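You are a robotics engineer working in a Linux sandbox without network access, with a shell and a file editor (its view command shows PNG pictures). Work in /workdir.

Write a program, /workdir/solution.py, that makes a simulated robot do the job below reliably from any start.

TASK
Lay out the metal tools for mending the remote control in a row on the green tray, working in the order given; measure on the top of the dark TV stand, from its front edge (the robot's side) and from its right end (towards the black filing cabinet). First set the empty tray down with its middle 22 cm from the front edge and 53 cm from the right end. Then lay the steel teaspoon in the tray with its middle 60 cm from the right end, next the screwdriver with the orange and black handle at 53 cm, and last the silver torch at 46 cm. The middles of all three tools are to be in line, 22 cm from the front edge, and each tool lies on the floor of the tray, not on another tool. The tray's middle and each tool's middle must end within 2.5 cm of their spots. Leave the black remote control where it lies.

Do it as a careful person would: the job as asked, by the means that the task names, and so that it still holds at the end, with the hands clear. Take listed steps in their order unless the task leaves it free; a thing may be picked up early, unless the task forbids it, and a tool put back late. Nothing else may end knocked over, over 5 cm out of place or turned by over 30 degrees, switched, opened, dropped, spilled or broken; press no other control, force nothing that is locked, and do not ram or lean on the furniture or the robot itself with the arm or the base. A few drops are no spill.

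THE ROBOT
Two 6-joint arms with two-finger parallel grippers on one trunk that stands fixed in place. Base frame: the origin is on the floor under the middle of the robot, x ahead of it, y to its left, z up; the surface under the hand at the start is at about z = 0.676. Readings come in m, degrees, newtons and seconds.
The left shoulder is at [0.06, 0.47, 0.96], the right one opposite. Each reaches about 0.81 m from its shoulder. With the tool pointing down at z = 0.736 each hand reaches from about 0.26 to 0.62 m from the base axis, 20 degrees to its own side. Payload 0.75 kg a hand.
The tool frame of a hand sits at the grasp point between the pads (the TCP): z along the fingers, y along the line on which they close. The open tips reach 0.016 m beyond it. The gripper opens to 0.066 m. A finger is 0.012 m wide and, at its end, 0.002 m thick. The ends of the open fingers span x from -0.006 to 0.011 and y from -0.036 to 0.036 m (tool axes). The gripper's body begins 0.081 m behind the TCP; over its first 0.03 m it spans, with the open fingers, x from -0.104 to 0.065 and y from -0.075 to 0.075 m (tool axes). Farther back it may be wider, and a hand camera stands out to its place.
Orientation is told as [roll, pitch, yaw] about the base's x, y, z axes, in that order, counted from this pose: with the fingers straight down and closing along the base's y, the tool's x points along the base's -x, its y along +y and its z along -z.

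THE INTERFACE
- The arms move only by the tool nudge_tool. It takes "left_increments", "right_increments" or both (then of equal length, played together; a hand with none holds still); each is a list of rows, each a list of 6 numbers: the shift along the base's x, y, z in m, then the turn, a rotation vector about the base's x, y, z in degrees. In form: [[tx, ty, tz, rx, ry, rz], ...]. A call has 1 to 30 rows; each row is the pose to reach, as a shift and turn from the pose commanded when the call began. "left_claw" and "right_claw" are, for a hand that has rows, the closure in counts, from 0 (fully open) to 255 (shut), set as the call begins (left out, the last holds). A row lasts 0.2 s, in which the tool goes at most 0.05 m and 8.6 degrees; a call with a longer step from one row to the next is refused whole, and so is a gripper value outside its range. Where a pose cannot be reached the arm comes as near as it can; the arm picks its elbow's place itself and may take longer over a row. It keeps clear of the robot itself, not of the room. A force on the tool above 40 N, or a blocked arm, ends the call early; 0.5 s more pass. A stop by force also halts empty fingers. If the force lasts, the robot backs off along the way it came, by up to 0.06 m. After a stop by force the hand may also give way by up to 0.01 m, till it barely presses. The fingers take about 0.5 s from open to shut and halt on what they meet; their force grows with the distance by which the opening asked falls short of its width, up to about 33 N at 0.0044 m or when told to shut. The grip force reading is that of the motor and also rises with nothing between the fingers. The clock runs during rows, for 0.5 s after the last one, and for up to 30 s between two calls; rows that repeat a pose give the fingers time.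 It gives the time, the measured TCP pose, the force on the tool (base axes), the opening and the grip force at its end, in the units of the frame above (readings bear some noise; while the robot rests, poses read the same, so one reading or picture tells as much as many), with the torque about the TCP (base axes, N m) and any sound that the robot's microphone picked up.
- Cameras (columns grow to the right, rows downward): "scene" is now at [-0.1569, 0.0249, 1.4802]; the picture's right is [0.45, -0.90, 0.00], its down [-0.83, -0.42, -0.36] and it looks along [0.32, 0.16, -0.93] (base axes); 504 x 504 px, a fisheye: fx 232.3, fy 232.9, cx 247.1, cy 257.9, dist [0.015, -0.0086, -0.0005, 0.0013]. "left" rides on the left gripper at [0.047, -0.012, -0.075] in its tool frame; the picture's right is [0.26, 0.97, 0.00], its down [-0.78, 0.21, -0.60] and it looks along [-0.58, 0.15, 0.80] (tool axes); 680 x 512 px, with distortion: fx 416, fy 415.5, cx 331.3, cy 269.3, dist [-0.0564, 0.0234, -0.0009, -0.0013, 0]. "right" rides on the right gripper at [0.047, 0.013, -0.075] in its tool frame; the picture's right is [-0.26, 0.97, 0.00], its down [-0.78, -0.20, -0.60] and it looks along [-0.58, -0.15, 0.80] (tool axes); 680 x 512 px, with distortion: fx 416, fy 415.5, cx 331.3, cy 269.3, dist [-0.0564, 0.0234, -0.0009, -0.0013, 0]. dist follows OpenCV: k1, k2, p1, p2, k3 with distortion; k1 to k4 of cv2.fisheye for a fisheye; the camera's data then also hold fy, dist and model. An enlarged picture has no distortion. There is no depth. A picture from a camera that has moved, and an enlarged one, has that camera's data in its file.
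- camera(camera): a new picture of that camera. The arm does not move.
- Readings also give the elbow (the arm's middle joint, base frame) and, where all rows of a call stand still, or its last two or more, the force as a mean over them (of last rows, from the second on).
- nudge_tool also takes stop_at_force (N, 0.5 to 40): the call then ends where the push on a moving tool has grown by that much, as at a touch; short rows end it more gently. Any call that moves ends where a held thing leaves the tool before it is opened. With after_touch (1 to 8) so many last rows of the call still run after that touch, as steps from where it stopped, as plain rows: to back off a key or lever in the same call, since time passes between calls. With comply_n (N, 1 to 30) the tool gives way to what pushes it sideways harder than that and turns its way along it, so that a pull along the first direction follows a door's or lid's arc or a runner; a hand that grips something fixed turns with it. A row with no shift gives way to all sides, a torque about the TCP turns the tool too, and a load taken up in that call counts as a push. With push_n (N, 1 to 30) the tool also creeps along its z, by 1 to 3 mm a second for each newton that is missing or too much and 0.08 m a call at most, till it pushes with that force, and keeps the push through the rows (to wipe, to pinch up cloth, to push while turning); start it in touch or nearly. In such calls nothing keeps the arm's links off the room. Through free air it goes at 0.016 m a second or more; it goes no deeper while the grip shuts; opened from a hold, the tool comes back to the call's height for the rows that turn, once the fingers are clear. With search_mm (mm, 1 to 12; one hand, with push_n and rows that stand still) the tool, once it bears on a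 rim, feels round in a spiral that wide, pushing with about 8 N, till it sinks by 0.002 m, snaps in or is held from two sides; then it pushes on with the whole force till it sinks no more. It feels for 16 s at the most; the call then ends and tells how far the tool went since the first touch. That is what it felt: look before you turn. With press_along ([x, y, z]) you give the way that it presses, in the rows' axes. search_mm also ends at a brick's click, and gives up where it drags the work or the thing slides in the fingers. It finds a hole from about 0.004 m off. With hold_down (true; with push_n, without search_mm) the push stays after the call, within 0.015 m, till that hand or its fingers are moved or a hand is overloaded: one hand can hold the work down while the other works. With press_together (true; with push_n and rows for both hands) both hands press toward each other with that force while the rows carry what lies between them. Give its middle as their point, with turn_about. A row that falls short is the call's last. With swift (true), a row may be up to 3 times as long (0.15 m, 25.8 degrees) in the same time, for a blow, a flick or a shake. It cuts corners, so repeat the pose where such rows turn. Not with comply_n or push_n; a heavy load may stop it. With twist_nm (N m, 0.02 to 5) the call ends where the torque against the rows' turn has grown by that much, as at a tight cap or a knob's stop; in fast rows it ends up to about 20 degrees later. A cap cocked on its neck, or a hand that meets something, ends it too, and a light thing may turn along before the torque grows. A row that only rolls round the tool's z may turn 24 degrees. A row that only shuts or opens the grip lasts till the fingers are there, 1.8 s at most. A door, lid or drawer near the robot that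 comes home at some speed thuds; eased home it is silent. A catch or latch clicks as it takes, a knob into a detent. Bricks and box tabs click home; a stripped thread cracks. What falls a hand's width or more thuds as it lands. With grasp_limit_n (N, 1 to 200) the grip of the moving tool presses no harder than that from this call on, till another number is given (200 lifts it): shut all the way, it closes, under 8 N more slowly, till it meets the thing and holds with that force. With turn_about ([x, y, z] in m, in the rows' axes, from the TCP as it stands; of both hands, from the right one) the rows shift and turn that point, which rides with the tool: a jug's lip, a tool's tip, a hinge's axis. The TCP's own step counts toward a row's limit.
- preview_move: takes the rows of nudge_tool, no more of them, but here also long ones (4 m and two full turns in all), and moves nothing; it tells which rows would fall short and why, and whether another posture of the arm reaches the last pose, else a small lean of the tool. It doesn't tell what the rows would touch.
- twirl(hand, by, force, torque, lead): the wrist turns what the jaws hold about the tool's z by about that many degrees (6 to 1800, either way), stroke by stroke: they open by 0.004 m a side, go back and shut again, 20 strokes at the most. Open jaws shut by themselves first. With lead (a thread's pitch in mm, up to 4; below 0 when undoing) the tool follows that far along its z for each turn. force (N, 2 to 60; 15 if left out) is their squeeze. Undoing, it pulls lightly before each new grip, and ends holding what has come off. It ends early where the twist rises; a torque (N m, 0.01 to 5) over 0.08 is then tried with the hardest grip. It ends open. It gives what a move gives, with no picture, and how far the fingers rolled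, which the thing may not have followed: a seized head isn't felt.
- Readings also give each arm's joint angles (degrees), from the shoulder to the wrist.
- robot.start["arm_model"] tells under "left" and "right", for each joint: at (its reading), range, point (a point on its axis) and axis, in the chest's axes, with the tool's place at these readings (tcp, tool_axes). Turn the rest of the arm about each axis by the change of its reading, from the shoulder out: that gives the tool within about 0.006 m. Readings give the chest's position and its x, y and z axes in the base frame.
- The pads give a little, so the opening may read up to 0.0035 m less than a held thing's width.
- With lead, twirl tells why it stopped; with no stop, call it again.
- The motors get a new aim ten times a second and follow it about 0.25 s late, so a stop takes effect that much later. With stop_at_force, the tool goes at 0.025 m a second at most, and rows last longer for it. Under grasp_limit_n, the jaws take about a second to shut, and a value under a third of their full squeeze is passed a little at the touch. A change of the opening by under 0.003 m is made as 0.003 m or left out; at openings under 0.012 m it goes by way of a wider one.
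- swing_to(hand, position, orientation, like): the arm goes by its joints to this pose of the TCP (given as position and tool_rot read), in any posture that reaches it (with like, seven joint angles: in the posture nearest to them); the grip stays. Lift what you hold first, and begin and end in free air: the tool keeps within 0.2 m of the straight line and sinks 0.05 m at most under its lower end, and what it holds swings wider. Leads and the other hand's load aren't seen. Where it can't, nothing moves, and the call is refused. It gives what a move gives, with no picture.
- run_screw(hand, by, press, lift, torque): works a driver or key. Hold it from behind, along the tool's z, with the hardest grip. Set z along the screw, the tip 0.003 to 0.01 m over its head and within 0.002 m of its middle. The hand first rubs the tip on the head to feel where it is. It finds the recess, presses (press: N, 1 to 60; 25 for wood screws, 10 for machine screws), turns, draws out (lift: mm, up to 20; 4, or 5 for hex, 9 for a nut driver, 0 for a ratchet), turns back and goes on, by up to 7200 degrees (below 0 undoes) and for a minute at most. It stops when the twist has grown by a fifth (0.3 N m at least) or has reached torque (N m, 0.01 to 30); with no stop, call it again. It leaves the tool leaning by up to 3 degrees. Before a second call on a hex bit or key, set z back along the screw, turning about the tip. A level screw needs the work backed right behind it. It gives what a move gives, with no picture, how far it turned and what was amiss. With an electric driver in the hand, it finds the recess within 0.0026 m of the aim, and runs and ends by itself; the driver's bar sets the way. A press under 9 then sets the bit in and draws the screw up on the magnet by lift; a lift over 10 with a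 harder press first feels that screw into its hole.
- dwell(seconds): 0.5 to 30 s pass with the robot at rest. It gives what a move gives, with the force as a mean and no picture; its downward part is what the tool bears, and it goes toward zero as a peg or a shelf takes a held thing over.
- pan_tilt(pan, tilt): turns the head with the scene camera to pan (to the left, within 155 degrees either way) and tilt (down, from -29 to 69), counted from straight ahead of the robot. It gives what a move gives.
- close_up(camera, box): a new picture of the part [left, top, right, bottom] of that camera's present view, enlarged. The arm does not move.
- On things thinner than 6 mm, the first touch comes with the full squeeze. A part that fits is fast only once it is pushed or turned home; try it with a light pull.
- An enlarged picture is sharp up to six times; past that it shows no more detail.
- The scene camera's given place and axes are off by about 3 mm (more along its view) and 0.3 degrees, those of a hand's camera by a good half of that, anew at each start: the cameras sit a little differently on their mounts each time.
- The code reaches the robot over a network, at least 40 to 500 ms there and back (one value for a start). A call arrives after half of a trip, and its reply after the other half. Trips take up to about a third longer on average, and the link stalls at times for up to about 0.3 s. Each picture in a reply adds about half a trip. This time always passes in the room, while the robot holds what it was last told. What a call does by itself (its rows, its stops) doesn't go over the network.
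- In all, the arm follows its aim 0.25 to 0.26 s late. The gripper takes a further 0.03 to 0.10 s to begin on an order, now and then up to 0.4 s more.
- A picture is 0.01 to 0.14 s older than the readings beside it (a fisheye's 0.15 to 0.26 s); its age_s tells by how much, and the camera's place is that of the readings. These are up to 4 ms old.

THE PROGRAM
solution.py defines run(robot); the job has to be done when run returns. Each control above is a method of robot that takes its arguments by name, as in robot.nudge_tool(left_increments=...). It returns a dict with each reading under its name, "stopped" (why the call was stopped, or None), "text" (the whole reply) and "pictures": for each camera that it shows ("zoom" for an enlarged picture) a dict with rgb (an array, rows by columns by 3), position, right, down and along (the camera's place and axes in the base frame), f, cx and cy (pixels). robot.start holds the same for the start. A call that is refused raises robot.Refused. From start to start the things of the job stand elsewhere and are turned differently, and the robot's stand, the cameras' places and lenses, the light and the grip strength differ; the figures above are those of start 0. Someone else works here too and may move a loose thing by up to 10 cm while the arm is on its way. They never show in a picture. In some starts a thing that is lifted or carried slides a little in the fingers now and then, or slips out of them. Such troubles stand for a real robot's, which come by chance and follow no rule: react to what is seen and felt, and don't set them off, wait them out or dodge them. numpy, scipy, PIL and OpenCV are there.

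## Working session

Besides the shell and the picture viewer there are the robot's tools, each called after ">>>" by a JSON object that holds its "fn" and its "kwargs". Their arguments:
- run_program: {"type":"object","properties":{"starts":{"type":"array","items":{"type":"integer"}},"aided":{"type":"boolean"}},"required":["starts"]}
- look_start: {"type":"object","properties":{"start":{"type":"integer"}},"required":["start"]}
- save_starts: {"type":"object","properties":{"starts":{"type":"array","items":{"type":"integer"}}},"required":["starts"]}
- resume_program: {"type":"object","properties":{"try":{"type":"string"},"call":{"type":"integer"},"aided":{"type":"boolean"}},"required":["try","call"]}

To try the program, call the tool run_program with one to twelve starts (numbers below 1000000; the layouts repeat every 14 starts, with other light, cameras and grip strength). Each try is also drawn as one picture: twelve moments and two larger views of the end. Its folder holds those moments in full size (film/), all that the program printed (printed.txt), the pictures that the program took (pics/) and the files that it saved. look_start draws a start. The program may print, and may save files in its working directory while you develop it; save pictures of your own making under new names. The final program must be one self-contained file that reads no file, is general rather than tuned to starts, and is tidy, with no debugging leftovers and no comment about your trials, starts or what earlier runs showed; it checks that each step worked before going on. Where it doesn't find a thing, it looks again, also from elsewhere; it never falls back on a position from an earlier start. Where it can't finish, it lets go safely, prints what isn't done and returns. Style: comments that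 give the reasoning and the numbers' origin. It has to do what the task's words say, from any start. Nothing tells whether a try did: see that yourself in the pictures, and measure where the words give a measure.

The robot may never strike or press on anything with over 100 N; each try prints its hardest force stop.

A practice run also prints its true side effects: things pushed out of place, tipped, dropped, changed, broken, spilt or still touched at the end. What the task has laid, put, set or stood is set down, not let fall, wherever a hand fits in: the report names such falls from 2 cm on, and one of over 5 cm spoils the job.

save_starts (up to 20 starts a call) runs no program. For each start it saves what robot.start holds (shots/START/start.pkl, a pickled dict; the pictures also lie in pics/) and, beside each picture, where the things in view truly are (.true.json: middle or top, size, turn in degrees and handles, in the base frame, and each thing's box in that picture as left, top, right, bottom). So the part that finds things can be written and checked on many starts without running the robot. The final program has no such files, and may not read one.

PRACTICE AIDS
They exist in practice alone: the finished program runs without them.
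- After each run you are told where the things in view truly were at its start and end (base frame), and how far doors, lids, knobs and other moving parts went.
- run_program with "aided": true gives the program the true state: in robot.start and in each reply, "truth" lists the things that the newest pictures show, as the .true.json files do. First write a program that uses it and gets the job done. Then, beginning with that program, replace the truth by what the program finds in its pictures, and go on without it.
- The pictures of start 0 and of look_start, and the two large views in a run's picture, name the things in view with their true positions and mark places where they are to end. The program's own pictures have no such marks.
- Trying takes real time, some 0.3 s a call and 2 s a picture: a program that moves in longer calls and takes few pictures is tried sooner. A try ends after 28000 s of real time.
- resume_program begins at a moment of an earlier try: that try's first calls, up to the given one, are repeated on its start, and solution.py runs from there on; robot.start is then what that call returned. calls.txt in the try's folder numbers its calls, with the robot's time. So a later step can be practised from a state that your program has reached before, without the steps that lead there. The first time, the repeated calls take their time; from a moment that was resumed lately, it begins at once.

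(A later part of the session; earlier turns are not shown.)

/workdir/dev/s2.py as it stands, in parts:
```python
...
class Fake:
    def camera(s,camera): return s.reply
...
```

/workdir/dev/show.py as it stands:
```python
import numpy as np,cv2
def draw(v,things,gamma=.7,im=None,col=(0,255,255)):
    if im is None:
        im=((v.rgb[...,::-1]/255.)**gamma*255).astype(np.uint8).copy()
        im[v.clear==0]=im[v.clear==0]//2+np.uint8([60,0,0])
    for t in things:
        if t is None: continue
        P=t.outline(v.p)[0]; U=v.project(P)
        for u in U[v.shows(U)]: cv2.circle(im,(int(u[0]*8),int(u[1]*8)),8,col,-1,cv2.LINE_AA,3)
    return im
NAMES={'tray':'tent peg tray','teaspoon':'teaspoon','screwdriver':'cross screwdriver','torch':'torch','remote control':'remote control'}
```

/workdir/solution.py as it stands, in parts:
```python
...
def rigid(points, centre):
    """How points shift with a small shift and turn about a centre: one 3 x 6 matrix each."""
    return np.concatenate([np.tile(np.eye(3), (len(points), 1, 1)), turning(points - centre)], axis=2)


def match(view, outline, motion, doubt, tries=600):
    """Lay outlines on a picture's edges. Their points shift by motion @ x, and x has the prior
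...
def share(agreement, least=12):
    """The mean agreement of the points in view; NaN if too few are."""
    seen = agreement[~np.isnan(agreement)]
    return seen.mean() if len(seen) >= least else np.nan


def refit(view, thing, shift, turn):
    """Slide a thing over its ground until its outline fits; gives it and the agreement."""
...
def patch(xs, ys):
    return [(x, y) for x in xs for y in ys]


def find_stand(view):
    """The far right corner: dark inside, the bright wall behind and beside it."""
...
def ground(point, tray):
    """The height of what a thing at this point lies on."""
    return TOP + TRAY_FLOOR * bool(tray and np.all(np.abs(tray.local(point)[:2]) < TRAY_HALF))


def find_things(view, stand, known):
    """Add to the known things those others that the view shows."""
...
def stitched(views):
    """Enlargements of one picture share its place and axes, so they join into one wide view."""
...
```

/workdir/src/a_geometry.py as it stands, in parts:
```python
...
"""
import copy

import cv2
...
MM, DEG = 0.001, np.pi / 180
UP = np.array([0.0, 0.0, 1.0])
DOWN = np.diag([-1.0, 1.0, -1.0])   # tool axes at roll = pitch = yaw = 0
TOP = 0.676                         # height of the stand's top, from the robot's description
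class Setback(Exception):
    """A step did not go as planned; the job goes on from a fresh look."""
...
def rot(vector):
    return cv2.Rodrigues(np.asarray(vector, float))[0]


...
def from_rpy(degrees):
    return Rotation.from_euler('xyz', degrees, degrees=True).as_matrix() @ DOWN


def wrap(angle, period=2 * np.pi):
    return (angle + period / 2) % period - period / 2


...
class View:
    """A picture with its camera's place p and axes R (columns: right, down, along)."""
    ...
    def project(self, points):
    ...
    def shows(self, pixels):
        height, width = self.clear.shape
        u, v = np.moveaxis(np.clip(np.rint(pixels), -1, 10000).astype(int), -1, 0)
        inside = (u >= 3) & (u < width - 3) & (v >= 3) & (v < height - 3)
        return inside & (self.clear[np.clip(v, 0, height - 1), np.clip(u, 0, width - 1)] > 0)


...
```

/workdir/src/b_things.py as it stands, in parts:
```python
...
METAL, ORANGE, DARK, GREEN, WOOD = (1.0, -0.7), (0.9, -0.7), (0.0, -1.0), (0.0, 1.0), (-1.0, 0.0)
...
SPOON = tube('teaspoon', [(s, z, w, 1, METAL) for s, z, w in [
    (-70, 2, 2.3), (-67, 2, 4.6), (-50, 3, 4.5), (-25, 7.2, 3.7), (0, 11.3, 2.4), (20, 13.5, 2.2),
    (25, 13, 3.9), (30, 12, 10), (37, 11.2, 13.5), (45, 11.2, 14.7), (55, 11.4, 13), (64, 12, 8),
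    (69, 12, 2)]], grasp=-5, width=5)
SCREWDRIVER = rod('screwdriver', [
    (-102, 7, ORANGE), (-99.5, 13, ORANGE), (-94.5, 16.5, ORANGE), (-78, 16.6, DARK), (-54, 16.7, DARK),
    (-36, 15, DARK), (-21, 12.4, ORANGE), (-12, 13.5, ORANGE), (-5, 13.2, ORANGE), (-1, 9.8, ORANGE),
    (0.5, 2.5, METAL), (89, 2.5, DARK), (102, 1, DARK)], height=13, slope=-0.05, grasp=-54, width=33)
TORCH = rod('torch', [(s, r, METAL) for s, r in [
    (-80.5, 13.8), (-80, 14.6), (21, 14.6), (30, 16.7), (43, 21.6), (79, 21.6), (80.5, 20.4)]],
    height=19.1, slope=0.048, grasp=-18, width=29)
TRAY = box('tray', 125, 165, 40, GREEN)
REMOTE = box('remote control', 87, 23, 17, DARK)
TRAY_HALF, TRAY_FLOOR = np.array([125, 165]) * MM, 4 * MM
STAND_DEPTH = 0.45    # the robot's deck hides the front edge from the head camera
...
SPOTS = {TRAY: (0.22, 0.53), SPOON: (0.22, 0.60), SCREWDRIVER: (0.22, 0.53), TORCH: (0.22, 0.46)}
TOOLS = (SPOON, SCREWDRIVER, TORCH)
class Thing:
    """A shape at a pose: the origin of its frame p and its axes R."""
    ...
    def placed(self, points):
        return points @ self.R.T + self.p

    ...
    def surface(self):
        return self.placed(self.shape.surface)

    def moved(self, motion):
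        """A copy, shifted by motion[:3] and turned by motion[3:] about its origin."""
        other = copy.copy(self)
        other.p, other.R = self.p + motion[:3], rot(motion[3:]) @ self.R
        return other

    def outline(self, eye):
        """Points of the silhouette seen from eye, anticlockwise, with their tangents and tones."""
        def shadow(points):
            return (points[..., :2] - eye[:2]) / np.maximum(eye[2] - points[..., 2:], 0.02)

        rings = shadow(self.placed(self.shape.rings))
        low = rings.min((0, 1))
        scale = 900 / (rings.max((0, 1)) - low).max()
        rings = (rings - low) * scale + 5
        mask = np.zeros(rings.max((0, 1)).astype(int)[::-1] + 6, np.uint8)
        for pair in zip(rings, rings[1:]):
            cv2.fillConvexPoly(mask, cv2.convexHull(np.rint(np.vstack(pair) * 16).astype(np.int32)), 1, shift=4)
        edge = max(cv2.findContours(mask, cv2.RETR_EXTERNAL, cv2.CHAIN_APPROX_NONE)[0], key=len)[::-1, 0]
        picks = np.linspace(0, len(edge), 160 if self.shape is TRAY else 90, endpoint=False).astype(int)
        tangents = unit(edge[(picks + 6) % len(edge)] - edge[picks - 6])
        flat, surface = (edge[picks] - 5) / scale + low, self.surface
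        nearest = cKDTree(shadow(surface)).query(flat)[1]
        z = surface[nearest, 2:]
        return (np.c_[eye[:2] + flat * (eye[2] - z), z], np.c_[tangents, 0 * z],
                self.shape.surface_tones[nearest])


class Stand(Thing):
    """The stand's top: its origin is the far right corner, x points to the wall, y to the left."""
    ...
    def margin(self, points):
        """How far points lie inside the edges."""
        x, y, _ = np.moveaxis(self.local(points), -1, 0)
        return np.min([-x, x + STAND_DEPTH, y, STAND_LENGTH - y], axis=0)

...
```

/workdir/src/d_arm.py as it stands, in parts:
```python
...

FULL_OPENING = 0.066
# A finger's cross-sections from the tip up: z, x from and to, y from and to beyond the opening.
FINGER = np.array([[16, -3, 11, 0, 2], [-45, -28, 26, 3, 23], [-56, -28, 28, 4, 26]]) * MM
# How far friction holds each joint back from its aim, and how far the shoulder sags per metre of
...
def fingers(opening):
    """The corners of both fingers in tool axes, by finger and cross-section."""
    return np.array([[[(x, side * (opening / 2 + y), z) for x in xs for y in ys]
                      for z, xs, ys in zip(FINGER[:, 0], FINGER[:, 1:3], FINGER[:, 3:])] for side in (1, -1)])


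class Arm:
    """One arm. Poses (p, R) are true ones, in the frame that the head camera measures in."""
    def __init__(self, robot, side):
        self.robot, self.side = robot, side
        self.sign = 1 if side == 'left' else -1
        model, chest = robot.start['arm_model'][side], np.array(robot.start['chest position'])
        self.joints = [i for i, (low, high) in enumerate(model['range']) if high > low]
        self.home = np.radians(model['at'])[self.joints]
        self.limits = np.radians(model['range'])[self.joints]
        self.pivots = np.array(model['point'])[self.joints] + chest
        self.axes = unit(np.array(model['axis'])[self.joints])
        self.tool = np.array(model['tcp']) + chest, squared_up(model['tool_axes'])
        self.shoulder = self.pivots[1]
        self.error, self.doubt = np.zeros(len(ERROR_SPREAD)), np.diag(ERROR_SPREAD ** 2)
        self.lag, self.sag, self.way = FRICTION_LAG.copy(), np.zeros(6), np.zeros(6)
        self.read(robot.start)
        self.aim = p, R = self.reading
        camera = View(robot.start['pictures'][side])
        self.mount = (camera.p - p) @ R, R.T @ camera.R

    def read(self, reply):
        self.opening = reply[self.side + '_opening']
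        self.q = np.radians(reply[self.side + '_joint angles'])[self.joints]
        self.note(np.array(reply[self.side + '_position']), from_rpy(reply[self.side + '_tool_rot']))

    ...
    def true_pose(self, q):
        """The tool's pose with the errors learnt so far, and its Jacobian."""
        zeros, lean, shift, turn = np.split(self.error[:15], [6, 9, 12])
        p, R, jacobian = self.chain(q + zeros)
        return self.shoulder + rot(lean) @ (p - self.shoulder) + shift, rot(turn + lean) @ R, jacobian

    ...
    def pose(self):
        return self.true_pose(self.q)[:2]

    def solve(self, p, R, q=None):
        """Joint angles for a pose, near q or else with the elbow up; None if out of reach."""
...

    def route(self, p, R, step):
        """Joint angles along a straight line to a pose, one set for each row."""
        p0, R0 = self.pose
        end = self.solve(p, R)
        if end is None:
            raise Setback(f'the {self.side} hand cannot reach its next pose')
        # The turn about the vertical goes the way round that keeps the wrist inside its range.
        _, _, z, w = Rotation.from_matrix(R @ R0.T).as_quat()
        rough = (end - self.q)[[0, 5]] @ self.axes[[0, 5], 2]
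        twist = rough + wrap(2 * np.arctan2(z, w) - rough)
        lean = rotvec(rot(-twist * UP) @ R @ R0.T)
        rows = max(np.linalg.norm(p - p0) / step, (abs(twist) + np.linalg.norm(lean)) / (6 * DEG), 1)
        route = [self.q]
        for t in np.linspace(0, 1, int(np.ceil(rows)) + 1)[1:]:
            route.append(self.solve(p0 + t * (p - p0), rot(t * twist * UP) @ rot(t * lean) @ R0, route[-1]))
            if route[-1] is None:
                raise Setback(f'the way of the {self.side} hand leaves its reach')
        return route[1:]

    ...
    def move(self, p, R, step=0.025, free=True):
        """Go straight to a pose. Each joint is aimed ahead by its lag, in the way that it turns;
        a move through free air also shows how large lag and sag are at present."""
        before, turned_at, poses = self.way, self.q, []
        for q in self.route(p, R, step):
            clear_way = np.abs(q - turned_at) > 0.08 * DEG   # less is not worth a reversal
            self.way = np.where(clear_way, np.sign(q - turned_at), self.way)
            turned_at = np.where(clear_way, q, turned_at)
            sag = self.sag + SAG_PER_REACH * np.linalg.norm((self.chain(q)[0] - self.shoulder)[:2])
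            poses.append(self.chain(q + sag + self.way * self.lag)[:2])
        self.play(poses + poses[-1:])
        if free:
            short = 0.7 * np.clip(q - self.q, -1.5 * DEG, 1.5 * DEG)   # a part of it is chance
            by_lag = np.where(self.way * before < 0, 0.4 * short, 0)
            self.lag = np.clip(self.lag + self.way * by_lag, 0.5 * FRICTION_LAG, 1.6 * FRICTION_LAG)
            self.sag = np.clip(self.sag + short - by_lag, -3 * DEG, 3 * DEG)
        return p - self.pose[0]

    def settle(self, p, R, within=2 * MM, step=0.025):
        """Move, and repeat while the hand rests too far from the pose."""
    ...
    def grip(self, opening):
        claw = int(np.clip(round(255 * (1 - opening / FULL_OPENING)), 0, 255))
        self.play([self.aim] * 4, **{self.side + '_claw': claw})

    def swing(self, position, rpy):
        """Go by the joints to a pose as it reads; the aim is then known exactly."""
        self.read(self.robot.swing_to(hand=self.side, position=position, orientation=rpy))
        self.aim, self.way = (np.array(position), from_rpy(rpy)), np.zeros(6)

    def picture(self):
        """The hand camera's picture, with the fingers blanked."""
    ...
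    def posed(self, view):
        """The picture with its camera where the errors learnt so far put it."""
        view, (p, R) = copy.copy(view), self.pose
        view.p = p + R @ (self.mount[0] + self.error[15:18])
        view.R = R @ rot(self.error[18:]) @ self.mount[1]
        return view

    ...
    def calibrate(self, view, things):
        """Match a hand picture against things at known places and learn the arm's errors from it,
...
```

```bash
cd /workdir; python3 - <<'E'
s=open('src/a_geometry.py').read()
s=s.replace("import copy\n","import collections\nimport copy\nimport functools\n")
open('src/a_geometry.py','w').write(s)
s=open('src/b_things.py').read()
s=s.replace('''        z = surface[nearest, 2:]
        return (np.c_[eye[:2] + flat * (eye[2] - z), z], np.c_[tangents, 0 * z],
                self.shape.surface_tones[nearest])
''','''        z, tones = surface[nearest, 2:], self.shape.surface_tones[nearest]
        keep = np.any(tones != DARK, axis=1) | (self.p[2] > TOP + MM)   # dark on wood shows no edge
        return np.c_[eye[:2] + flat * (eye[2] - z), z][keep], np.c_[tangents, 0 * z][keep], tones[keep]
''')
s=s.replace("grasp=-18, width=29","grasp=-22, width=29")
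open('src/b_things.py','w').write(s)
s=open('src/d_arm.py').read()
s=s.replace('''    def route(self, p, R, step):
        """Joint angles along a straight line to a pose, one set for each row."""
        p0, R0 = self.pose
''','''    def route(self, start, p, R, step):
        """Joint angles along a straight line from the angles start to a pose, one set a row."""
        p0, R0, _ = self.true_pose(start)
''').replace("rough = (end - self.q)","rough = (end - start)").replace("route = [self.q]","route = [start]").replace("self.route(p, R, step)","self.route(self.q, p, R, step)")
s=s.replace('''            if route[-1] is None:
''','''            if route[-1] is None or np.any((route[-1] < self.limits[:, 0]) | (route[-1] > self.limits[:, 1])):
''')
s=s.replace('''    def swing(self, position, rpy):
        """Go by the joints to a pose as it reads; the aim is then known exactly."""
        self.read(self.robot.swing_to(hand=self.side, position=position, orientation=rpy))
        self.aim, self.way = (np.array(position), from_rpy(rpy)), np.zeros(6)
''','''    def park(self):
        """Go out of the head camera's way. After swing_to the aim is known exactly, as it is not
        at the start or after a stop."""
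        place = PARKING * [1, self.sign, 1]
        try:
            self.move(place, DOWN, step=0.035, free=False)
        except Setback as trouble:
            print(trouble)
        self.read(self.robot.swing_to(hand=self.side, position=place.tolist(), orientation=[0, 0, 0]))
        self.aim, self.way = (place, DOWN), np.zeros(6)
''')
s=s.replace("FULL_OPENING = 0.066\n","FULL_OPENING = 0.066\nPARKING = np.array([0.26, 0.44, 1.05])   # of the left hand; mirrored for the right\n")
open('src/d_arm.py','w').write(s)
E
cat > src/e_plan.py <<'E'


# ---------------------------------------------------------------- choosing how to hold and where to put

LINK, HAND = 0.303, 0.2      # upper arm or forearm; wrist to grasp point (from the arm model)
LONGEST_REACH = 0.566        # elbow bent by 42 degrees; straighter, friction alone trips the force stop
STEEPEST_ARM = 77 * DEG      # upper arm from the vertical, 4 degrees short of its limit
DECK_EDGE, DECK_TOP = 0.19, 0.85   # the robot's deck, with a margin
DECK_SHADOW = 0.27           # nearer than this the head camera does not see the stand
BALL_EDGE = 1.0              # the exercise ball begins this far from the stand's right end
LEAST_ROOM = 8 * MM          # beside a finger: 4 mm on either side of it as it goes down
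PAD_MIDDLE = 3.5 * MM        # along the tool's x
CARRY = {TRAY: 0.04, SPOON: 0.065, SCREWDRIVER: 0.065, TORCH: 0.065}   # tools clear the 40 mm rim

Plan = collections.namedtuple('Plan', 'cost arm thing pick target place')


@functools.cache
def grips(shape):
    """The ways to hold a shape, by place, pitch and roll: tool poses in its frame, and costs.
    Pitch leans the hand along the thing or the tray's wall and gives reach. Roll leans it across;
    a tool just turns about its axis with that, so it may differ between taking and laying."""
    if shape is TRAY:   # the middle of a wall; held by a short wall it sags more
        x, y = TRAY_HALF - shape.width / 2
        places = [([side * x, 0, 0.022], np.pi / 2, 0) for side in (-1, 1)] + [([0, side * y, 0.022], 0, 3) for side in (-1, 1)]
        rolls, lowest = [0], TRAY_FLOOR + 3 * MM
    else:
        height = np.interp(shape.grasp, shape.rings[:, 0, 0], shape.rings[:, 0, 2])
        places, rolls = [([shape.grasp, 0, height], 0, 0)], [0, -10, 10]
        lowest = 2.5 * MM if shape is SPOON else 5 * MM   # the fingertips' height over the ground
    table = []
    for point, heading, cost in places:
        for facing in (rot(heading * UP), rot((heading + np.pi) * UP)):
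            for pitch in range(-30, 31, 10):
                leant = rot([0, pitch * DEG, 0]) @ DOWN
                tip = ((fingers(0)[0, 0] - [PAD_MIDDLE, 0, 0]) @ leant[2]).min()
                pad = np.array([PAD_MIDDLE, 0, (point[2] + tip - lowest) / leant[2, 2]])
                axes = [facing @ rot([roll * DEG, 0, 0]) @ leant for roll in rolls]
                table.append([(point - R @ pad, R, cost + (pitch / 35) ** 2 + (roll / 10) ** 2)
                              for R, roll in zip(axes, rolls)])
    return [np.array([[entry[k] for entry in row] for row in table]) for k in range(3)]


@functools.cache
def hand_points(opening):
    """Points on the fingers, the gripper's body and its two cameras, in tool axes."""
    corners = fingers(opening)
    levels = np.linspace(corners[:, 0], corners[:, 1], 13)
    body = ([(x, y, -0.081) for x in (-0.035, 0, 0.035) for y in np.linspace(-0.075, 0.075, 7)]
            + [(x, y, z) for x, z in ((0.065, -0.065), (0.04, -0.06), (-0.125, -0.1)) for y in (-0.025, 0, 0.025)])
    return np.vstack([np.linspace(levels[..., :2, :], levels[..., 2:, :], 5).reshape(-1, 3), body])


def hand_pose(thing, grip):
    places, axes, _ = grips(thing.shape)
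    return thing.placed(places[grip]), thing.R @ axes[grip]


class Surroundings:
    """All that a hand has to keep clear of while it handles one shape."""

    def __init__(self, stand, things, shape):
        self.stand, self.shape = stand, shape
        others = [thing.surface for thing in things.values() if thing.shape is not shape]
        self.tree = cKDTree(np.vstack(others + [[0, 0, 0]]))

    def room(self, p, R):
        """How far the hand, shut on the thing, is from the other things; zero at wall, ball or deck."""
        points = p[..., None, :] + hand_points(self.shape.width) @ R.swapaxes(-1, -2)
        local = self.stand.local(points)
        barred = ((local[..., 0] > 0.01) | (local[..., 1] > BALL_EDGE)
                  | (points[..., 0] < DECK_EDGE) & (points[..., 2] < DECK_TOP))
        distance = np.minimum(self.tree.query(points, distance_upper_bound=0.04)[0], 0.04)
        return np.where(barred, 0, distance).min(-1)

    def costs(self, arm, thing):
        """The cost of each grip on a thing; infinite where it lacks reach or room."""
        p, R = hand_pose(thing, ...)
        wrist = p - HAND * R[..., 2] - arm.shoulder
        reach = np.linalg.norm(wrist, axis=-1)
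        steep = np.arccos(wrist[..., 2] / reach) - np.arccos(np.minimum(reach / (2 * LINK), 1))
        twist = np.abs(wrap(np.arctan2(R[..., 1, 1], R[..., 0, 1]) - np.pi / 2 - np.arctan2(wrist[..., 1], wrist[..., 0])))
        fit = (reach < LONGEST_REACH) & (reach > 0.2) & (steep < STEEPEST_ARM) & (twist < 160 * DEG)
        room = np.zeros(fit.shape)
        room[fit] = self.room(p[fit], R[fit])
        cost = (grips(thing.shape)[2] + (np.maximum(reach - 0.48, 0) / 0.045) ** 2 + (twist / 2.5) ** 2
                + (np.maximum(0.028 - room, 0) / 0.009) ** 2)
        return np.where(room >= LEAST_ROOM, cost, np.inf)


def pairings(arm, thing, pick_costs, target, place_costs):
    """Plans that take a thing and lay it at a target with the same grip."""
    totals = pick_costs.min(1) + place_costs.min(1)
    return [Plan(totals[i], arm, thing, (i, pick_costs[i].argmin()), target, (i, place_costs[i].argmin()))
            for i in np.flatnonzero(np.isfinite(totals))]


def first_sound(plans):
    """The cheapest plan whose whole way lies within the arm's reach and joint ranges."""
    for plan in sorted(plans, key=lambda plan: plan.cost)[:30]:
        arm, lift = plan.arm, CARRY[plan.thing.shape] * UP
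        (a, A), (b, B) = hand_pose(plan.thing, plan.pick), hand_pose(plan.target, plan.place)
        q = arm.solve(a + lift, A)
        try:
            if q is not None:
                arm.route(q, a, A, 0.04)
                arm.route(arm.route(q, b + lift, B, 0.04)[-1], b, B, 0.04)
                return plan
        except Setback:
            continue
    return None


def direct_plans(arms, around, thing, targets):
    return [plan for arm in arms for pick_costs in [around.costs(arm, thing)] if np.isfinite(pick_costs).any()
            for target in targets for plan in pairings(arm, thing, pick_costs, target, around.costs(arm, target))]


def inside(points, thing, margin):
    """Which points lie over a tray, grown by a margin."""
    return np.all(np.abs(thing.local(points)[..., :2]) < TRAY_HALF + margin, axis=-1)


def stopover_plans(arms, around, later, thing, goals, tray, keep_out):
    """Plans that lay a tool on a free spot, in the head camera's view and outside the tray
    places keep_out. Spots are preferred from which one hand can later take it to its goal."""
    stand, shape = around.stand, thing.shape
    hull = shape.surface[::len(shape.surface) // 60]
    spots = []
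    for front, right in patch(np.arange(0.04, STAND_DEPTH, 0.02), np.arange(0.1, 0.9, 0.03)):
        at = stand.spot(front, right)
        for quarter in range(4):
            spot = Thing(shape, at, stand.yaw + quarter * np.pi / 2, ground(at, tray))
            points = spot.placed(hull)
            if (stand.margin(points).min() > 0.025 and points[:, 0].min() > DECK_SHADOW
                    and np.linalg.norm(at - thing.p) > 0.02
                    and not any(inside(points, place, 0.025).any() for place in keep_out)
                    and around.tree.query(points, distance_upper_bound=0.02)[0].min() > 0.02):
                spots.append(spot)
    spots.sort(key=lambda spot: max(np.linalg.norm(hand_pose(spot, (3, 0))[0] - arm.shoulder) for arm in arms))
    picks = {arm: around.costs(arm, thing) for arm in arms}
    ends = {arm: np.min([later.costs(arm, goal) for goal in goals], axis=(0, 2)) for arm in arms}
    plans = []
    for spot in spots[:200]:
        onward = min((later.costs(arm, spot).min(1) + ends[arm]).min() for arm in arms)
        if keep_out and not np.isfinite(onward):   # out of the tray's way is enough for now
            onward = 30 + min(later.costs(arm, spot).min() for arm in arms)
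        plans += [plan._replace(cost=plan.cost + onward)
                  for arm in arms if np.isfinite(onward + picks[arm].min())
                  for plan in pairings(arm, thing, picks[arm], spot, around.costs(arm, spot))]
    return plans
E
cat > src/f_job.py <<'E'


# ---------------------------------------------------------------- the job

# The task allows 25 mm and the head camera measures to about 6 mm. A thing is laid again while it
# is over GOOD off; once the job has gone on from it, only when it is over STILL_GOOD off.
GOOD, STILL_GOOD = 10 * MM, 18 * MM
MOST_ROUNDS = 30
# Poses (x, y, heading) from which the left hand looks over the stand; mirrored for the right.
LOOKOUTS = [(0.40, 0.25, 0), (0.40, 0.20, -70), (0.29, 0.38, -90), (0.29, 0.20, -90), (0.29, 0.05, -90)]


class Job:
    def __init__(self, robot):
        self.robot = robot
        self.arms = [Arm(robot, 'left'), Arm(robot, 'right')]
        self.stand, self.things = None, {}
        self.calibrated, self.met, self.tries = set(), set(), collections.Counter()
        self.load = None   # the shape that a hand is shut on

    # ------------------------------------------------ looking

    def turn_head(self, pan, tilt):
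        self.robot.pan_tilt(pan=pan, tilt=tilt)
        self.robot.dwell(seconds=0.5)
        self.head = View(self.robot.camera(camera='scene')['pictures']['scene'])

    def enlarged(self, x, y):
        """A head picture of the top around a point; 136 pixels span the stand's depth."""
        u, v = np.rint(self.head.project(np.array([x, y, TOP])))
        box = [int(u - 68), int(v - 68), int(u + 68), int(v + 68)]
        return View(self.robot.close_up(camera='scene', box=box)['pictures']['zoom'])

    def landmarks(self):
        return [self.stand] + [thing for shape, thing in self.things.items() if shape not in (REMOTE, self.load)]

    def look_out(self, arm, x, y, heading):
        arm.move(np.array([x, arm.sign * y, TOP + 0.22]), rot(arm.sign * heading * DEG * UP) @ DOWN, step=0.035)
        view = arm.picture()
        arm.calibrate(view, self.landmarks())
        return arm.posed(view)

    def get_ready(self, arm):
        arm.grip(FULL_OPENING)
        if arm not in self.calibrated:
            for lookout in LOOKOUTS[:2]:
                self.look_out(arm, *lookout)
            self.calibrated.add(arm)

    def survey(self):
        """Find everything anew. What is missed is sought with the head turned, then by the hands."""
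        self.things = {}
        for other_way in (None, (0, 38), (0, 50)):
            if other_way:
                self.turn_head(*other_way)
            view = stitched([self.enlarged(0.5, y) for y in (0.36, -0.38, 0.0)])
            self.stand = find_stand(view) or self.stand
            if self.stand:
                self.things = find_things(view, self.stand, self.things)
            if not self.missing():
                return
        for arm in self.arms if self.stand else []:
            self.get_ready(arm)
            for lookout in LOOKOUTS:
                if self.missing():
                    self.things = find_things(self.look_out(arm, *lookout), self.stand, self.things)
            arm.park()

    def missing(self):
        return [shape for shape in SPOTS if shape not in self.things]

    def sight(self, arm, thing):
        """Look at a thing from just above it; gives it as it lies to the hand."""
        view = arm.picture()
        thing, agreement = next(seen for seen in arm.calibrate(view, self.landmarks()) if seen[0].shape is thing.shape)
        # Pushed along its own edges a thing still half fits, so a better fit nearby is sought too.
        other, better = refit(arm.posed(view), thing, 25 * MM, 6 * DEG)
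        if not agreement > 0.45 or (better > agreement + 0.08 and np.linalg.norm(other.p - thing.p) > 8 * MM):
            raise Setback(f'the {thing.shape.name} is not where it was seen')
        self.things[thing.shape] = thing
        return thing

    def slide_in_hand(self, arm, shape, grip):
        """The level shift and turn of a held thing from where the grip should have it."""
        view, (p, R), (places, axes, _) = arm.picture(), arm.pose, grips(shape)
        thing = Thing(shape, p, 0)
        thing.R = R @ axes[grip].T
        thing.p = p - thing.R @ places[grip]
        # Between the pads a thing can slide and swivel; the tray also sags about its wall.
        spread = [8 * MM, 1.5 * MM, 3 * MM, (5 if shape is TRAY else 1) * DEG, 4 * DEG, 1.5 * DEG]
        outline, to_base = thing.outline(view.p), np.kron(np.eye(2), R)
        x, _, agreement = match(view, outline, rigid(outline[0], p) @ to_base, np.diag(np.square(spread)), 1000)
        shift, turn = np.split(to_base @ x * (share(agreement) > 0.4), 2)
        return np.r_[(shift + np.cross(turn[2] * UP, thing.p - p))[:2], 0, 0, 0, turn[2]]

    def check_tray(self):
        """Someone may have moved the tray since the survey."""
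        tray = self.things[TRAY]
        now, agreement = refit(self.enlarged(*tray.p[:2]), tray, 15 * MM, 3 * DEG)
        if agreement < 0.3 or np.linalg.norm(now.p - tray.p) > 8 * MM:
            raise Setback('the tray is not where it was seen')

    # ------------------------------------------------ handling

    def holds(self, arm):
        """Empty jaws shut to under a millimetre; on a thing they read up to 3.5 mm too little."""
        return self.load is not None and max(self.load.width - 7 * MM, 1.2 * MM) < arm.opening < self.load.width + 6 * MM

    def gap(self, thing, grip, widest):
        """How far each finger stands off a thing: half the room beside it."""
        room = Surroundings(self.stand, self.things, thing.shape).room(*hand_pose(thing, grip))
        return float(np.clip(room / 2, 4 * MM, widest))

    def take(self, arm, thing, grip):
        """Come in along the fingers, looking twice on the way, and shut them on the thing."""
        def above(height):
            p, R = hand_pose(thing, grip)
            return p + R[:, 2] * height / R[2, 2], R

        self.get_ready(arm)
        arm.move(*above(0.13), step=0.035)
        thing = self.sight(arm, thing)
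        arm.move(*above(0.06))
        thing = self.sight(arm, thing)
        arm.grip(thing.shape.width + 2 * self.gap(thing, grip, 14 * MM))
        arm.settle(*above(0.04), step=0.01)
        for height in (0.018, 0):   # in two stages, so a finger that lands on something presses lightly
            miss = arm.move(*above(height), step=0.005, free=height > 0)
            if np.linalg.norm(miss) > 8 * MM:
                raise Setback(f'the fingers met something above the {thing.shape.name}')
        self.load = thing.shape
        arm.grip(0)
        if not self.holds(arm):
            self.release(arm, 14 * MM)
            raise Setback(f'the fingers did not get the {thing.shape.name}')
        return thing

    def lay(self, arm, target, grip, lift, check=None):
        """Lift the load, carry it over a target, and lower it until it bears on the ground."""
        shape, (p, R) = target.shape, arm.pose
        level = hand_pose(target, grip)[0][2] + lift
        arm.move(np.r_[p[:2], level], R, step=0.012)
        p, R = hand_pose(target, grip)
        arm.move(p + lift * UP, R, step=0.02)
        if check:
            check()
        p, R = hand_pose(target.moved(-self.slide_in_hand(arm, shape, grip)), grip)
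        if not self.holds(arm):
            raise Setback(f'the {shape.name} has slipped out')
        arm.settle(p + lift * UP, R, within=3 * MM, step=0.01)
        if lift > 0.03:
            arm.move(p + 0.018 * UP, R, step=0.008, free=shape is not TRAY)
        arm.move(p - 3 * MM * UP, R, step=0.004, free=False)
        if arm.pose[0][2] - p[2] > 12 * MM:
            raise Setback(f'something lies under the {shape.name}')
        self.release(arm, self.gap(target, grip, 8 * MM))

    def release(self, arm, gap):
        width, self.load = self.load.width, None
        arm.grip(max(width, arm.opening) + 2 * gap)

    def withdraw(self, arm):
        """Set down whatever is still held, draw the fingers straight back and park."""
        try:
            if self.holds(arm):
                p, R = arm.pose
                for z in np.arange(p[2], TOP, -8 * MM):
                    if arm.move(np.r_[p[:2], z], R, step=0.004, free=False)[2] < -7 * MM:
                        break
        except Setback as trouble:
            print(trouble)
        if self.load:
            self.release(arm, 8 * MM)
        for height, step in ((0.075, 0.008), (0.16, 0.025)):
            p, R = arm.pose
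            try:
                if p[2] < TOP + height:
                    arm.move(p + R[:, 2] * (TOP + height - p[2]) / min(R[2, 2], -0.7), R, step=step)
            except Setback as trouble:
                print(trouble)
        arm.park()

    def transfer(self, plan):
        arm, shape = plan.arm, plan.thing.shape
        # A tray with tools in it is only eased over the top, so that they do not roll.
        laden = shape is TRAY and any(inside(self.things[tool].p, plan.thing, 0) for tool in TOOLS if tool in self.things)
        lift = 8 * MM if laden else CARRY[shape]
        try:
            thing = self.take(arm, plan.thing, plan.pick)
            try:
                self.lay(arm, plan.target, plan.place, lift, self.check_tray if shape is not TRAY else None)
            except Setback:
                if self.holds(arm):
                    self.lay(arm, thing, plan.pick, lift)
                raise
        finally:
            self.withdraw(arm)

    # ------------------------------------------------ deciding

    def goals(self, shape, tray=None):
        """A thing on its spot, either way round. The screwdriver is only 40 mm shorter than the
        tray is deep, so the tools' line lies halfway between the spots and the tray's middle."""
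        spot, yaw, z = self.stand.spot(*SPOTS[shape]), self.stand.yaw, TOP
        if tray:
            spot = spot - tray.R[:, 0] * tray.local(spot)[0] / 2
            yaw, z = tray.yaw, TOP + TRAY_FLOOR
        return [Thing(shape, spot, yaw + turn, z) for turn in (0, np.pi)]

    def distance(self, shape):
        return np.linalg.norm((self.things[shape].p - self.stand.spot(*SPOTS[shape]))[:2])

    def is_met(self, shape):
        if shape not in self.things or TRAY not in self.things:
            return False
        thing, content = self.things[shape], shape in self.met or self.tries[shape] >= 3
        askew = abs(wrap(thing.yaw - self.stand.yaw, np.pi))
        if self.distance(shape) > (STILL_GOOD if content else GOOD):
            return False
        if shape is TRAY:
            return askew < (8 if content else 4) * DEG
        others = [self.things[tool].surface[:, :2] for tool in TOOLS[:TOOLS.index(shape)] if tool in self.things]
        apart = not others or cKDTree(np.vstack(others)).query(thing.surface[::5, :2])[0].min() > 2 * MM
        return askew < (25 if content else 12) * DEG and apart and inside(thing.surface, self.things[TRAY], 0).all()

    def plan_stopover(self, shape, tray_then, keep_out):
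        around = Surroundings(self.stand, self.things, shape)
        later = Surroundings(self.stand, {**self.things, TRAY: tray_then}, shape)
        return first_sound(stopover_plans(self.arms, around, later, self.things[shape],
                                          self.goals(shape, tray_then), self.things[TRAY], keep_out))

    def plan_tray(self):
        """Move the tray, or first a tool that lies in its way or would be hemmed in by it."""
        tray = self.things[TRAY]
        turn = wrap(self.stand.yaw - tray.yaw, np.pi)
        way = [tray.moved(t * np.r_[self.goals(TRAY)[0].p - tray.p, turn * UP]) for t in np.linspace(0, 1, 8)]
        for shape, thing in self.things.items():
            if shape is TRAY or inside(thing.p, tray, 0):
                continue
            in_way = any(inside(thing.surface, place, 0 if shape is REMOTE else 8 * MM).any() for place in way[1:])
            if shape is REMOTE:
                if in_way:
                    raise Setback('the remote control lies in the way of the tray')
                continue
            room = Surroundings(self.stand, {TRAY: way[-1]}, shape).room(*hand_pose(thing, (3, 0)))
            if in_way or (room < 16 * MM and inside(thing.surface, way[-1], 0.05).any()):
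                plan = self.plan_stopover(shape, way[-1], way)
                if plan or in_way:
                    return plan
        carried = {shape: thing for shape, thing in self.things.items() if not inside(thing.p, tray, 0)}
        return first_sound(direct_plans(self.arms, Surroundings(self.stand, carried, TRAY), tray, way[-1:]))

    def plan_tool(self, shape):
        """Lay a tool on its spot, or first where the other hand, which reaches the spot, can take it."""
        tray = self.things[TRAY]
        goals = self.goals(shape, tray)
        spot = cKDTree(goals[0].surface[:, :2])
        for other in TOOLS:
            if other is not shape and other in self.things and spot.query(self.things[other].surface[::5, :2])[0].min() < 8 * MM:
                return self.plan_stopover(other, tray, [tray])
        around = Surroundings(self.stand, self.things, shape)
        return (first_sound(direct_plans(self.arms, around, self.things[shape], goals))
                or self.plan_stopover(shape, tray, []))

    def unmet(self):
        return [shape for shape in SPOTS if not self.is_met(shape)]

    def work(self):
        for arm in self.arms:
            arm.park()
        self.turn_head(0, 50)
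        idle = 0
        for rounds_left in range(MOST_ROUNDS, -1, -1):
            try:
                self.survey()
                unmet = self.unmet()
                self.met = set(list(SPOTS)[:list(SPOTS).index(unmet[0])] if unmet else SPOTS)
                if not unmet or not rounds_left or idle >= 3:
                    return
                shape, idle = unmet[0], idle + 1
                if shape not in self.things:
                    raise Setback(f'the {shape.name} is not to be seen')
                plan = self.plan_tray() if shape is TRAY else self.plan_tool(shape)
                if plan is None:
                    raise Setback(f'no way is found to bring the {shape.name} to its spot')
                idle = 0
                self.tries[shape] += self.distance(shape) < STILL_GOOD
                print(f'{plan.arm.side} hand: {plan.thing.shape.name} to {np.round(plan.target.p[:2], 3)}')
                self.transfer(plan)
            except Setback as trouble:
                print(trouble)


def run(robot):
    job = Job(robot)
    try:
        job.work()
    except robot.Refused as refusal:
        print(f'The robot refused a call: {refusal}')
    unmet = job.unmet()
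    if unmet:
        print('Not done: ' + ', '.join(f'the {shape.name} is not on its spot' for shape in unmet) + '.')
    else:
        print('Done: ' + ', '.join(f'{shape.name} {job.distance(shape) / MM:.0f} mm off' for shape in SPOTS) + '.')
E
cat > dev/wrap.py <<'E'


# ======== development wrapper ========
import pickle as _pk, time as _time, traceback as _tb, builtins as _b
_run = run
_NAMES={'tray':'tent peg tray','teaspoon':'teaspoon','screwdriver':'cross screwdriver','torch':'torch','remote control':'remote control'}
def _draw(v,things,name):
    im=((v.rgb[...,::-1]/255.)**.7*255).astype(np.uint8).copy()
    im[v.clear==0]=im[v.clear==0]//4*3+np.uint8([40,0,0])
    for t in things:
        if t is None or t.shape is REMOTE and v.p[2]<1.3: continue
        U=v.project(t.outline(v.p)[0] if t.shape is not REMOTE else t.placed(t.shape.rings[1]))
        for u in U[v.shows(U)]: cv2.circle(im,(int(u[0]*8),int(u[1]*8)),9,(0,255,255),-1,cv2.LINE_AA,3)
    cv2.imwrite(name,im,[cv2.IMWRITE_JPEG_QUALITY,80])
def run(robot):
    F=open('dev.txt','w'); calls=[]; S={'t':0,'truth':{},'n':0}
    def log(*a): _b.print(f"[{len(calls):3d} {S['t']:5.0f}]",*a,file=F,flush=True)
    def pr(*a): _b.print(*a); log('>>',*a)
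    globals()['print']=pr
    np.set_printoptions(linewidth=200,suppress=True,precision=1)
    class P:
        Refused=robot.Refused; start=robot.start
        def __getattr__(s,n):
            def f(**k):
                r=getattr(robot,n)(**k); S['t']=r.get('t',S['t'])
                S['truth'].update({t['name']:t for t in r.get('truth',[])})
                q=dict(r); q['pictures']={c:{**p,'rgb':cv2.imencode('.png',p['rgb'])[1]} for c,p in (r.get('pictures') or {}).items()}
                calls.append((n,k,q)); S['last']=r
                if r.get('stopped'): log('STOP',r['stopped'],'|',r['text'][:300])
                return r
            return f
    def tr(name):
        t=S['truth'].get(_NAMES[name]); return t and (np.array(t['centre']),t['yaw'],t.get('tilt'))
    def hook(cls,name,after):
        old=getattr(cls,name) if cls else globals()[name]
        def new(*a,**k):
            t0=_time.process_time(); r=old(*a,**k); after(r,_time.process_time()-t0,*a,**k); return r
        setattr(cls,name,new) if cls else globals().__setitem__(name,new)
    def a_move(r,dt,arm,p,R,**k):
        log('  move',arm.side[0],np.round((p-[0,0,TOP])/MM).astype(int),'miss',r/MM,'F',S['last'][arm.side+'_force'],'op',round(arm.opening/MM,1))
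    hook(Arm,'move',a_move)
    hook(Arm,'grip',lambda r,dt,arm,o: log('  grip',round(o/MM,1),'->',round(arm.opening/MM,1),S['last'][arm.side+'_grip_force']))
    def a_cal(r,dt,arm,view,things):
        p,R=arm.pose; S['n']+=1; _draw(arm.posed(view),[x[0] for x in r],f"v{S['n']:03d}_{arm.side}.jpg")
        log('  cal',S['n'],'dp',(p-S['p0'])/MM,{(t.shape.name[:4] if t.shape else 'st'):round(float(a),2) for t,a in r if a==a})
    def a_pic(r,dt,arm): S['p0']=arm.pose[0]; S['view']=r
    hook(Arm,'calibrate',a_cal); hook(Arm,'picture',a_pic)
    def a_find(r,dt,view,stand,known):
        S['n']+=1; _draw(view,[stand,*r.values()],f"v{S['n']:03d}_survey.jpg"); o=[]
        for sh,t in r.items():
            T=tr(sh.name); o.append(f"{sh.name[:4]} {np.round(t.p[:2]/MM).astype(int)} {t.yaw/DEG:.0f}"+(f" e{np.round((t.p-T[0])[:2]/MM).astype(int)}" if T else ''))
        log('SURVEY',S['n'],f'{dt:.1f}s goal',np.round(stand.spot(.22,.53)[:2]/MM).astype(int),' | '.join(o))
    hook(None,'find_things',a_find)
    def a_sound(r,dt,plans):
        if r: log('PLAN',len(plans),round(r.cost,1),r.arm.side,r.thing.shape.name,'head',r.pick[0]//7,'pitch',r.pick[0]%7*10-30,'rolls',r.pick[1],r.place[1],'to',np.round((r.target.p-[0,0,TOP])/MM),round(r.target.yaw/DEG))
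        else: log('NOPLAN',len(plans))
    hook(None,'first_sound',a_sound)
    def a_match(r,dt,view,outline,motion,doubt,tries=600): S['m']=(view,outline[0]+motion@r[0],r)
    hook(None,'match',a_match)
    def a_slide(r,dt,job,arm,shape,grip):
        v,Pn,(x,_,ag)=S['m']; S['n']+=1
        class O:
            shape=None
            def outline(s,e): return [Pn]
        _draw(v,[O()],f"v{S['n']:03d}_held.jpg")
        log('  held',S['n'],'x',x[:3]/MM,x[3:]/DEG,'share',round(float(share(ag)),2),'n',int((ag==ag).sum()),'slide',r[:2]/MM,round(r[5]/DEG,1),'truth',tr(shape.name))
    hook(Job,'slide_in_hand',a_slide)
    try: _run(P())
    except Exception: log(_tb.format_exc()); raise
    finally: _pk.dump((robot.start,calls),open('calls.pkl','wb')); F.close()
E
cat > build.sh <<'E'
#!/bin/sh
# ./build.sh dev | final
cd /workdir; cat src/[a-f]_*.py > dev/sol.py
if [ "$1" = dev ]; then cat dev/sol.py dev/wrap.py > solution.py; else cp dev/sol.py solution.py; fi
python3 -c "import solution" && wc -l dev/sol.py
E
chmod +x build.sh; ./build.sh dev
cat > dev/p1.py <<'E'
# plan the whole job offline from the true layouts
import sys,pickle,time,json; sys.path[:0]=['/workdir/dev']
from sol import *
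from show import NAMES
def layout(s):
    T={t['name']:t for t in json.load(open(f'/workdir/shots/{s}/pics/000_scene.true.json'))['things']}
    class R: start=pickle.load(open(f'/workdir/shots/{s}/start.pkl','rb'))
    j=Job(R); top=T['tv stand top']['top']; j.stand=Stand([top[0]+.225,top[1]-.509],0)
    j.things={sh:Thing(sh,T[NAMES[sh.name]]['centre'],np.radians(T[NAMES[sh.name]]['yaw']+90*(sh is REMOTE))) for sh in (TRAY,SCREWDRIVER,TORCH,SPOON,REMOTE)}
    return j
def simulate(j,verbose=True):
    out=[]
    for k in range(14):
        u=j.unmet()
        if not u: return True,out
        t0=time.time()
        try: r=j.plan_tray() if u[0] is TRAY else j.plan_tool(u[0])
        except Setback as e: out.append(str(e)); return False,out
        if r is None: out.append('NO PLAN '+u[0].name); return False,out
        out.append(f"{r.arm.side[0]}:{r.thing.shape.name[:4]} c{r.cost:.1f} h{r.pick[0]//7} p{r.pick[0]%7*10-30} r{r.pick[1]}{r.place[1]} ->{r.target.p[0]:.2f},{r.target.p[1]:.2f},{r.target.yaw/DEG:.0f}"+(f" {time.time()-t0:.0f}s" if time.time()-t0>1 else ''))
        j.things[r.thing.shape]=r.target
    return False,out
if __name__=='__main__':
    for s in range(14):
        ok,out=simulate(layout(s)); print(s,ok,' | '.join(out))
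E
python3 dev/p1.py
```

```text
1160 dev/sol.py
0 True l:tray c0.4 h1 p-10 r00 ->0.52,0.10,0 | l:teas c0.9 h0 p-20 r00 ->0.52,0.17,0 | r:scre c12.0 h0 p-20 r22 ->0.52,-0.00,0 | l:scre c5.1 h0 p-20 r10 ->0.52,0.10,0 | r:torc c7.7 h0 p10 r00 ->0.34,-0.03,-90 2s | l:torc c5.3 h0 p-20 r01 ->0.52,0.03,0
1 True l:tray c1.0 h1 p-20 r00 ->0.47,0.00,0 | r:teas c2.3 h1 p-10 r00 ->0.29,-0.01,-90 5s | l:teas c1.9 h0 p-20 r00 ->0.47,0.07,0 | r:scre c3.1 h0 p-20 r02 ->0.47,0.00,0 | r:torc c1.5 h0 p-20 r00 ->0.47,-0.07,0
2 True r:scre c5.7 h0 p-20 r00 ->0.52,-0.17,0 | l:teas c5.4 h0 p-20 r00 ->0.58,0.40,-90 1s | l:tray c0.2 h1 p0 r00 ->0.42,0.05,0 | l:teas c1.6 h0 p-10 r00 ->0.42,0.12,0 | r:scre c4.8 h0 p-20 r02 ->0.42,0.05,0 | r:torc c2.1 h0 p-20 r00 ->0.42,-0.02,0
3 True l:tray c2.1 h1 p-20 r00 ->0.52,0.00,0 | r:teas c3.9 h1 p-10 r00 ->0.34,-0.04,-90 3s | l:teas c3.4 h0 p-30 r01 ->0.52,0.07,0 | r:scre c4.8 h0 p-20 r02 ->0.52,0.00,0 | r:torc c3.9 h0 p-20 r02 ->0.52,-0.07,0
4 True r:scre c4.4 h0 p-20 r00 ->0.41,-0.37,0 2s | r:teas c2.2 h1 p-10 r00 ->0.29,-0.01,-90 4s | l:tray c1.1 h1 p-20 r00 ->0.47,0.00,0 | l:teas c1.9 h0 p-20 r00 ->0.47,0.07,0 | r:scre c3.1 h0 p-20 r02 ->0.47,0.00,0 | r:torc c1.5 h0 p-20 r00 ->0.47,-0.07,0
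5 True l:tray c6.1 h6 p0 r00 ->0.42,0.00,0 | r:teas c2.2 h1 p-20 r00 ->0.34,-0.01,-90 6s | l:teas c1.2 h0 p-20 r00 ->0.42,0.07,0 | r:scre c2.1 h0 p-10 r02 ->0.42,0.00,0 | r:torc c0.7 h0 p-10 r00 ->0.42,-0.07,0
6 True r:scre c35.1 h0 p-30 r20 ->0.36,-0.29,90 | l:tray c1.1 h1 p-20 r00 ->0.52,0.05,0 | r:teas c2.6 h1 p-10 r00 ->0.34,-0.05,-90 3s | l:teas c2.2 h0 p-30 r00 ->0.52,0.12,0 | r:scre c11.8 h0 p-20 r02 ->0.52,0.01,0 | l:scre c6.1 h0 p-20 r11 ->0.52,0.05,0 | r:torc c5.1 h0 p-20 r02 ->0.52,-0.02,0
7 True r:scre c5.1 h0 p-10 r00 ->0.30,-0.35,90 | l:teas c5.1 h0 p-30 r00 ->0.54,0.40,0 2s | l:tray c6.1 h6 p0 r00 ->0.42,0.05,0 | l:teas c0.3 h0 p-10 r00 ->0.42,0.12,0 | r:scre c4.5 h0 p-20 r02 ->0.42,0.05,0 | r:torc c2.1 h0 p-20 r00 ->0.42,-0.02,0
8 True l:tray c2.1 h1 p-20 r00 ->0.52,0.00,0 | r:teas c3.8 h1 p-10 r00 ->0.34,-0.04,-90 3s | l:teas c3.4 h0 p-30 r01 ->0.52,0.07,0 | r:scre c4.8 h0 p-20 r02 ->0.52,0.00,0 | r:torc c2.8 h0 p-20 r02 ->0.52,-0.07,0
9 True l:tray c0.3 h1 p-10 r00 ->0.47,0.05,0 | r:teas c1.2 h1 p-10 r00 ->0.29,-0.02,-90 5s | l:teas c0.8 h0 p-20 r00 ->0.47,0.12,0 | r:scre c7.3 h0 p-30 r02 ->0.47,0.05,0 | r:torc c3.0 h0 p-20 r02 ->0.47,-0.02,0
10 True r:scre c33.2 h0 p-30 r00 ->0.50,-0.18,0 2s | l:tray c0.4 h1 p-10 r00 ->0.52,0.10,0 | r:teas c2.0 h1 p-20 r00 ->0.34,-0.00,-90 4s | l:teas c0.9 h0 p-20 r00 ->0.52,0.17,0 | r:scre c10.1 h0 p-20 r02 ->0.52,-0.00,0 2s | l:scre c5.2 h0 p-20 r10 ->0.52,0.10,0 | r:torc c8.6 h0 p10 r00 ->0.34,-0.03,-90 2s | l:torc c5.3 h0 p-20 r01 ->0.52,0.03,0
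11 True r:scre c2.3 h0 p-10 r00 ->0.50,-0.25,0 1s | l:teas c6.4 h0 p-30 r00 ->0.58,0.35,-90 1s | l:tray c0.5 h1 p-10 r00 ->0.42,0.00,0 | l:teas c2.3 h0 p-20 r00 ->0.42,0.07,0 | r:scre c2.0 h0 p-10 r02 ->0.42,0.00,0 | r:torc c1.5 h0 p-10 r00 ->0.42,-0.07,0
12 True l:tray c2.1 h1 p-20 r00 ->0.52,0.00,0 | r:teas c3.8 h1 p-10 r00 ->0.34,-0.04,-90 3s | l:teas c3.4 h0 p-30 r01 ->0.52,0.07,0 | r:scre c8.1 h0 p-20 r02 ->0.52,0.00,0 | r:torc c2.8 h0 p-20 r02 ->0.52,-0.07,0
13 True l:tray c2.1 h1 p-20 r00 ->0.52,0.00,0 | r:teas c3.9 h1 p-10 r00 ->0.34,-0.04,-90 3s | l:teas c3.4 h0 p-30 r01 ->0.52,0.07,0 | r:scre c6.5 h0 p-20 r22 ->0.52,0.00,0 | r:torc c2.8 h0 p-20 r02 ->0.52,-0.07,0
```

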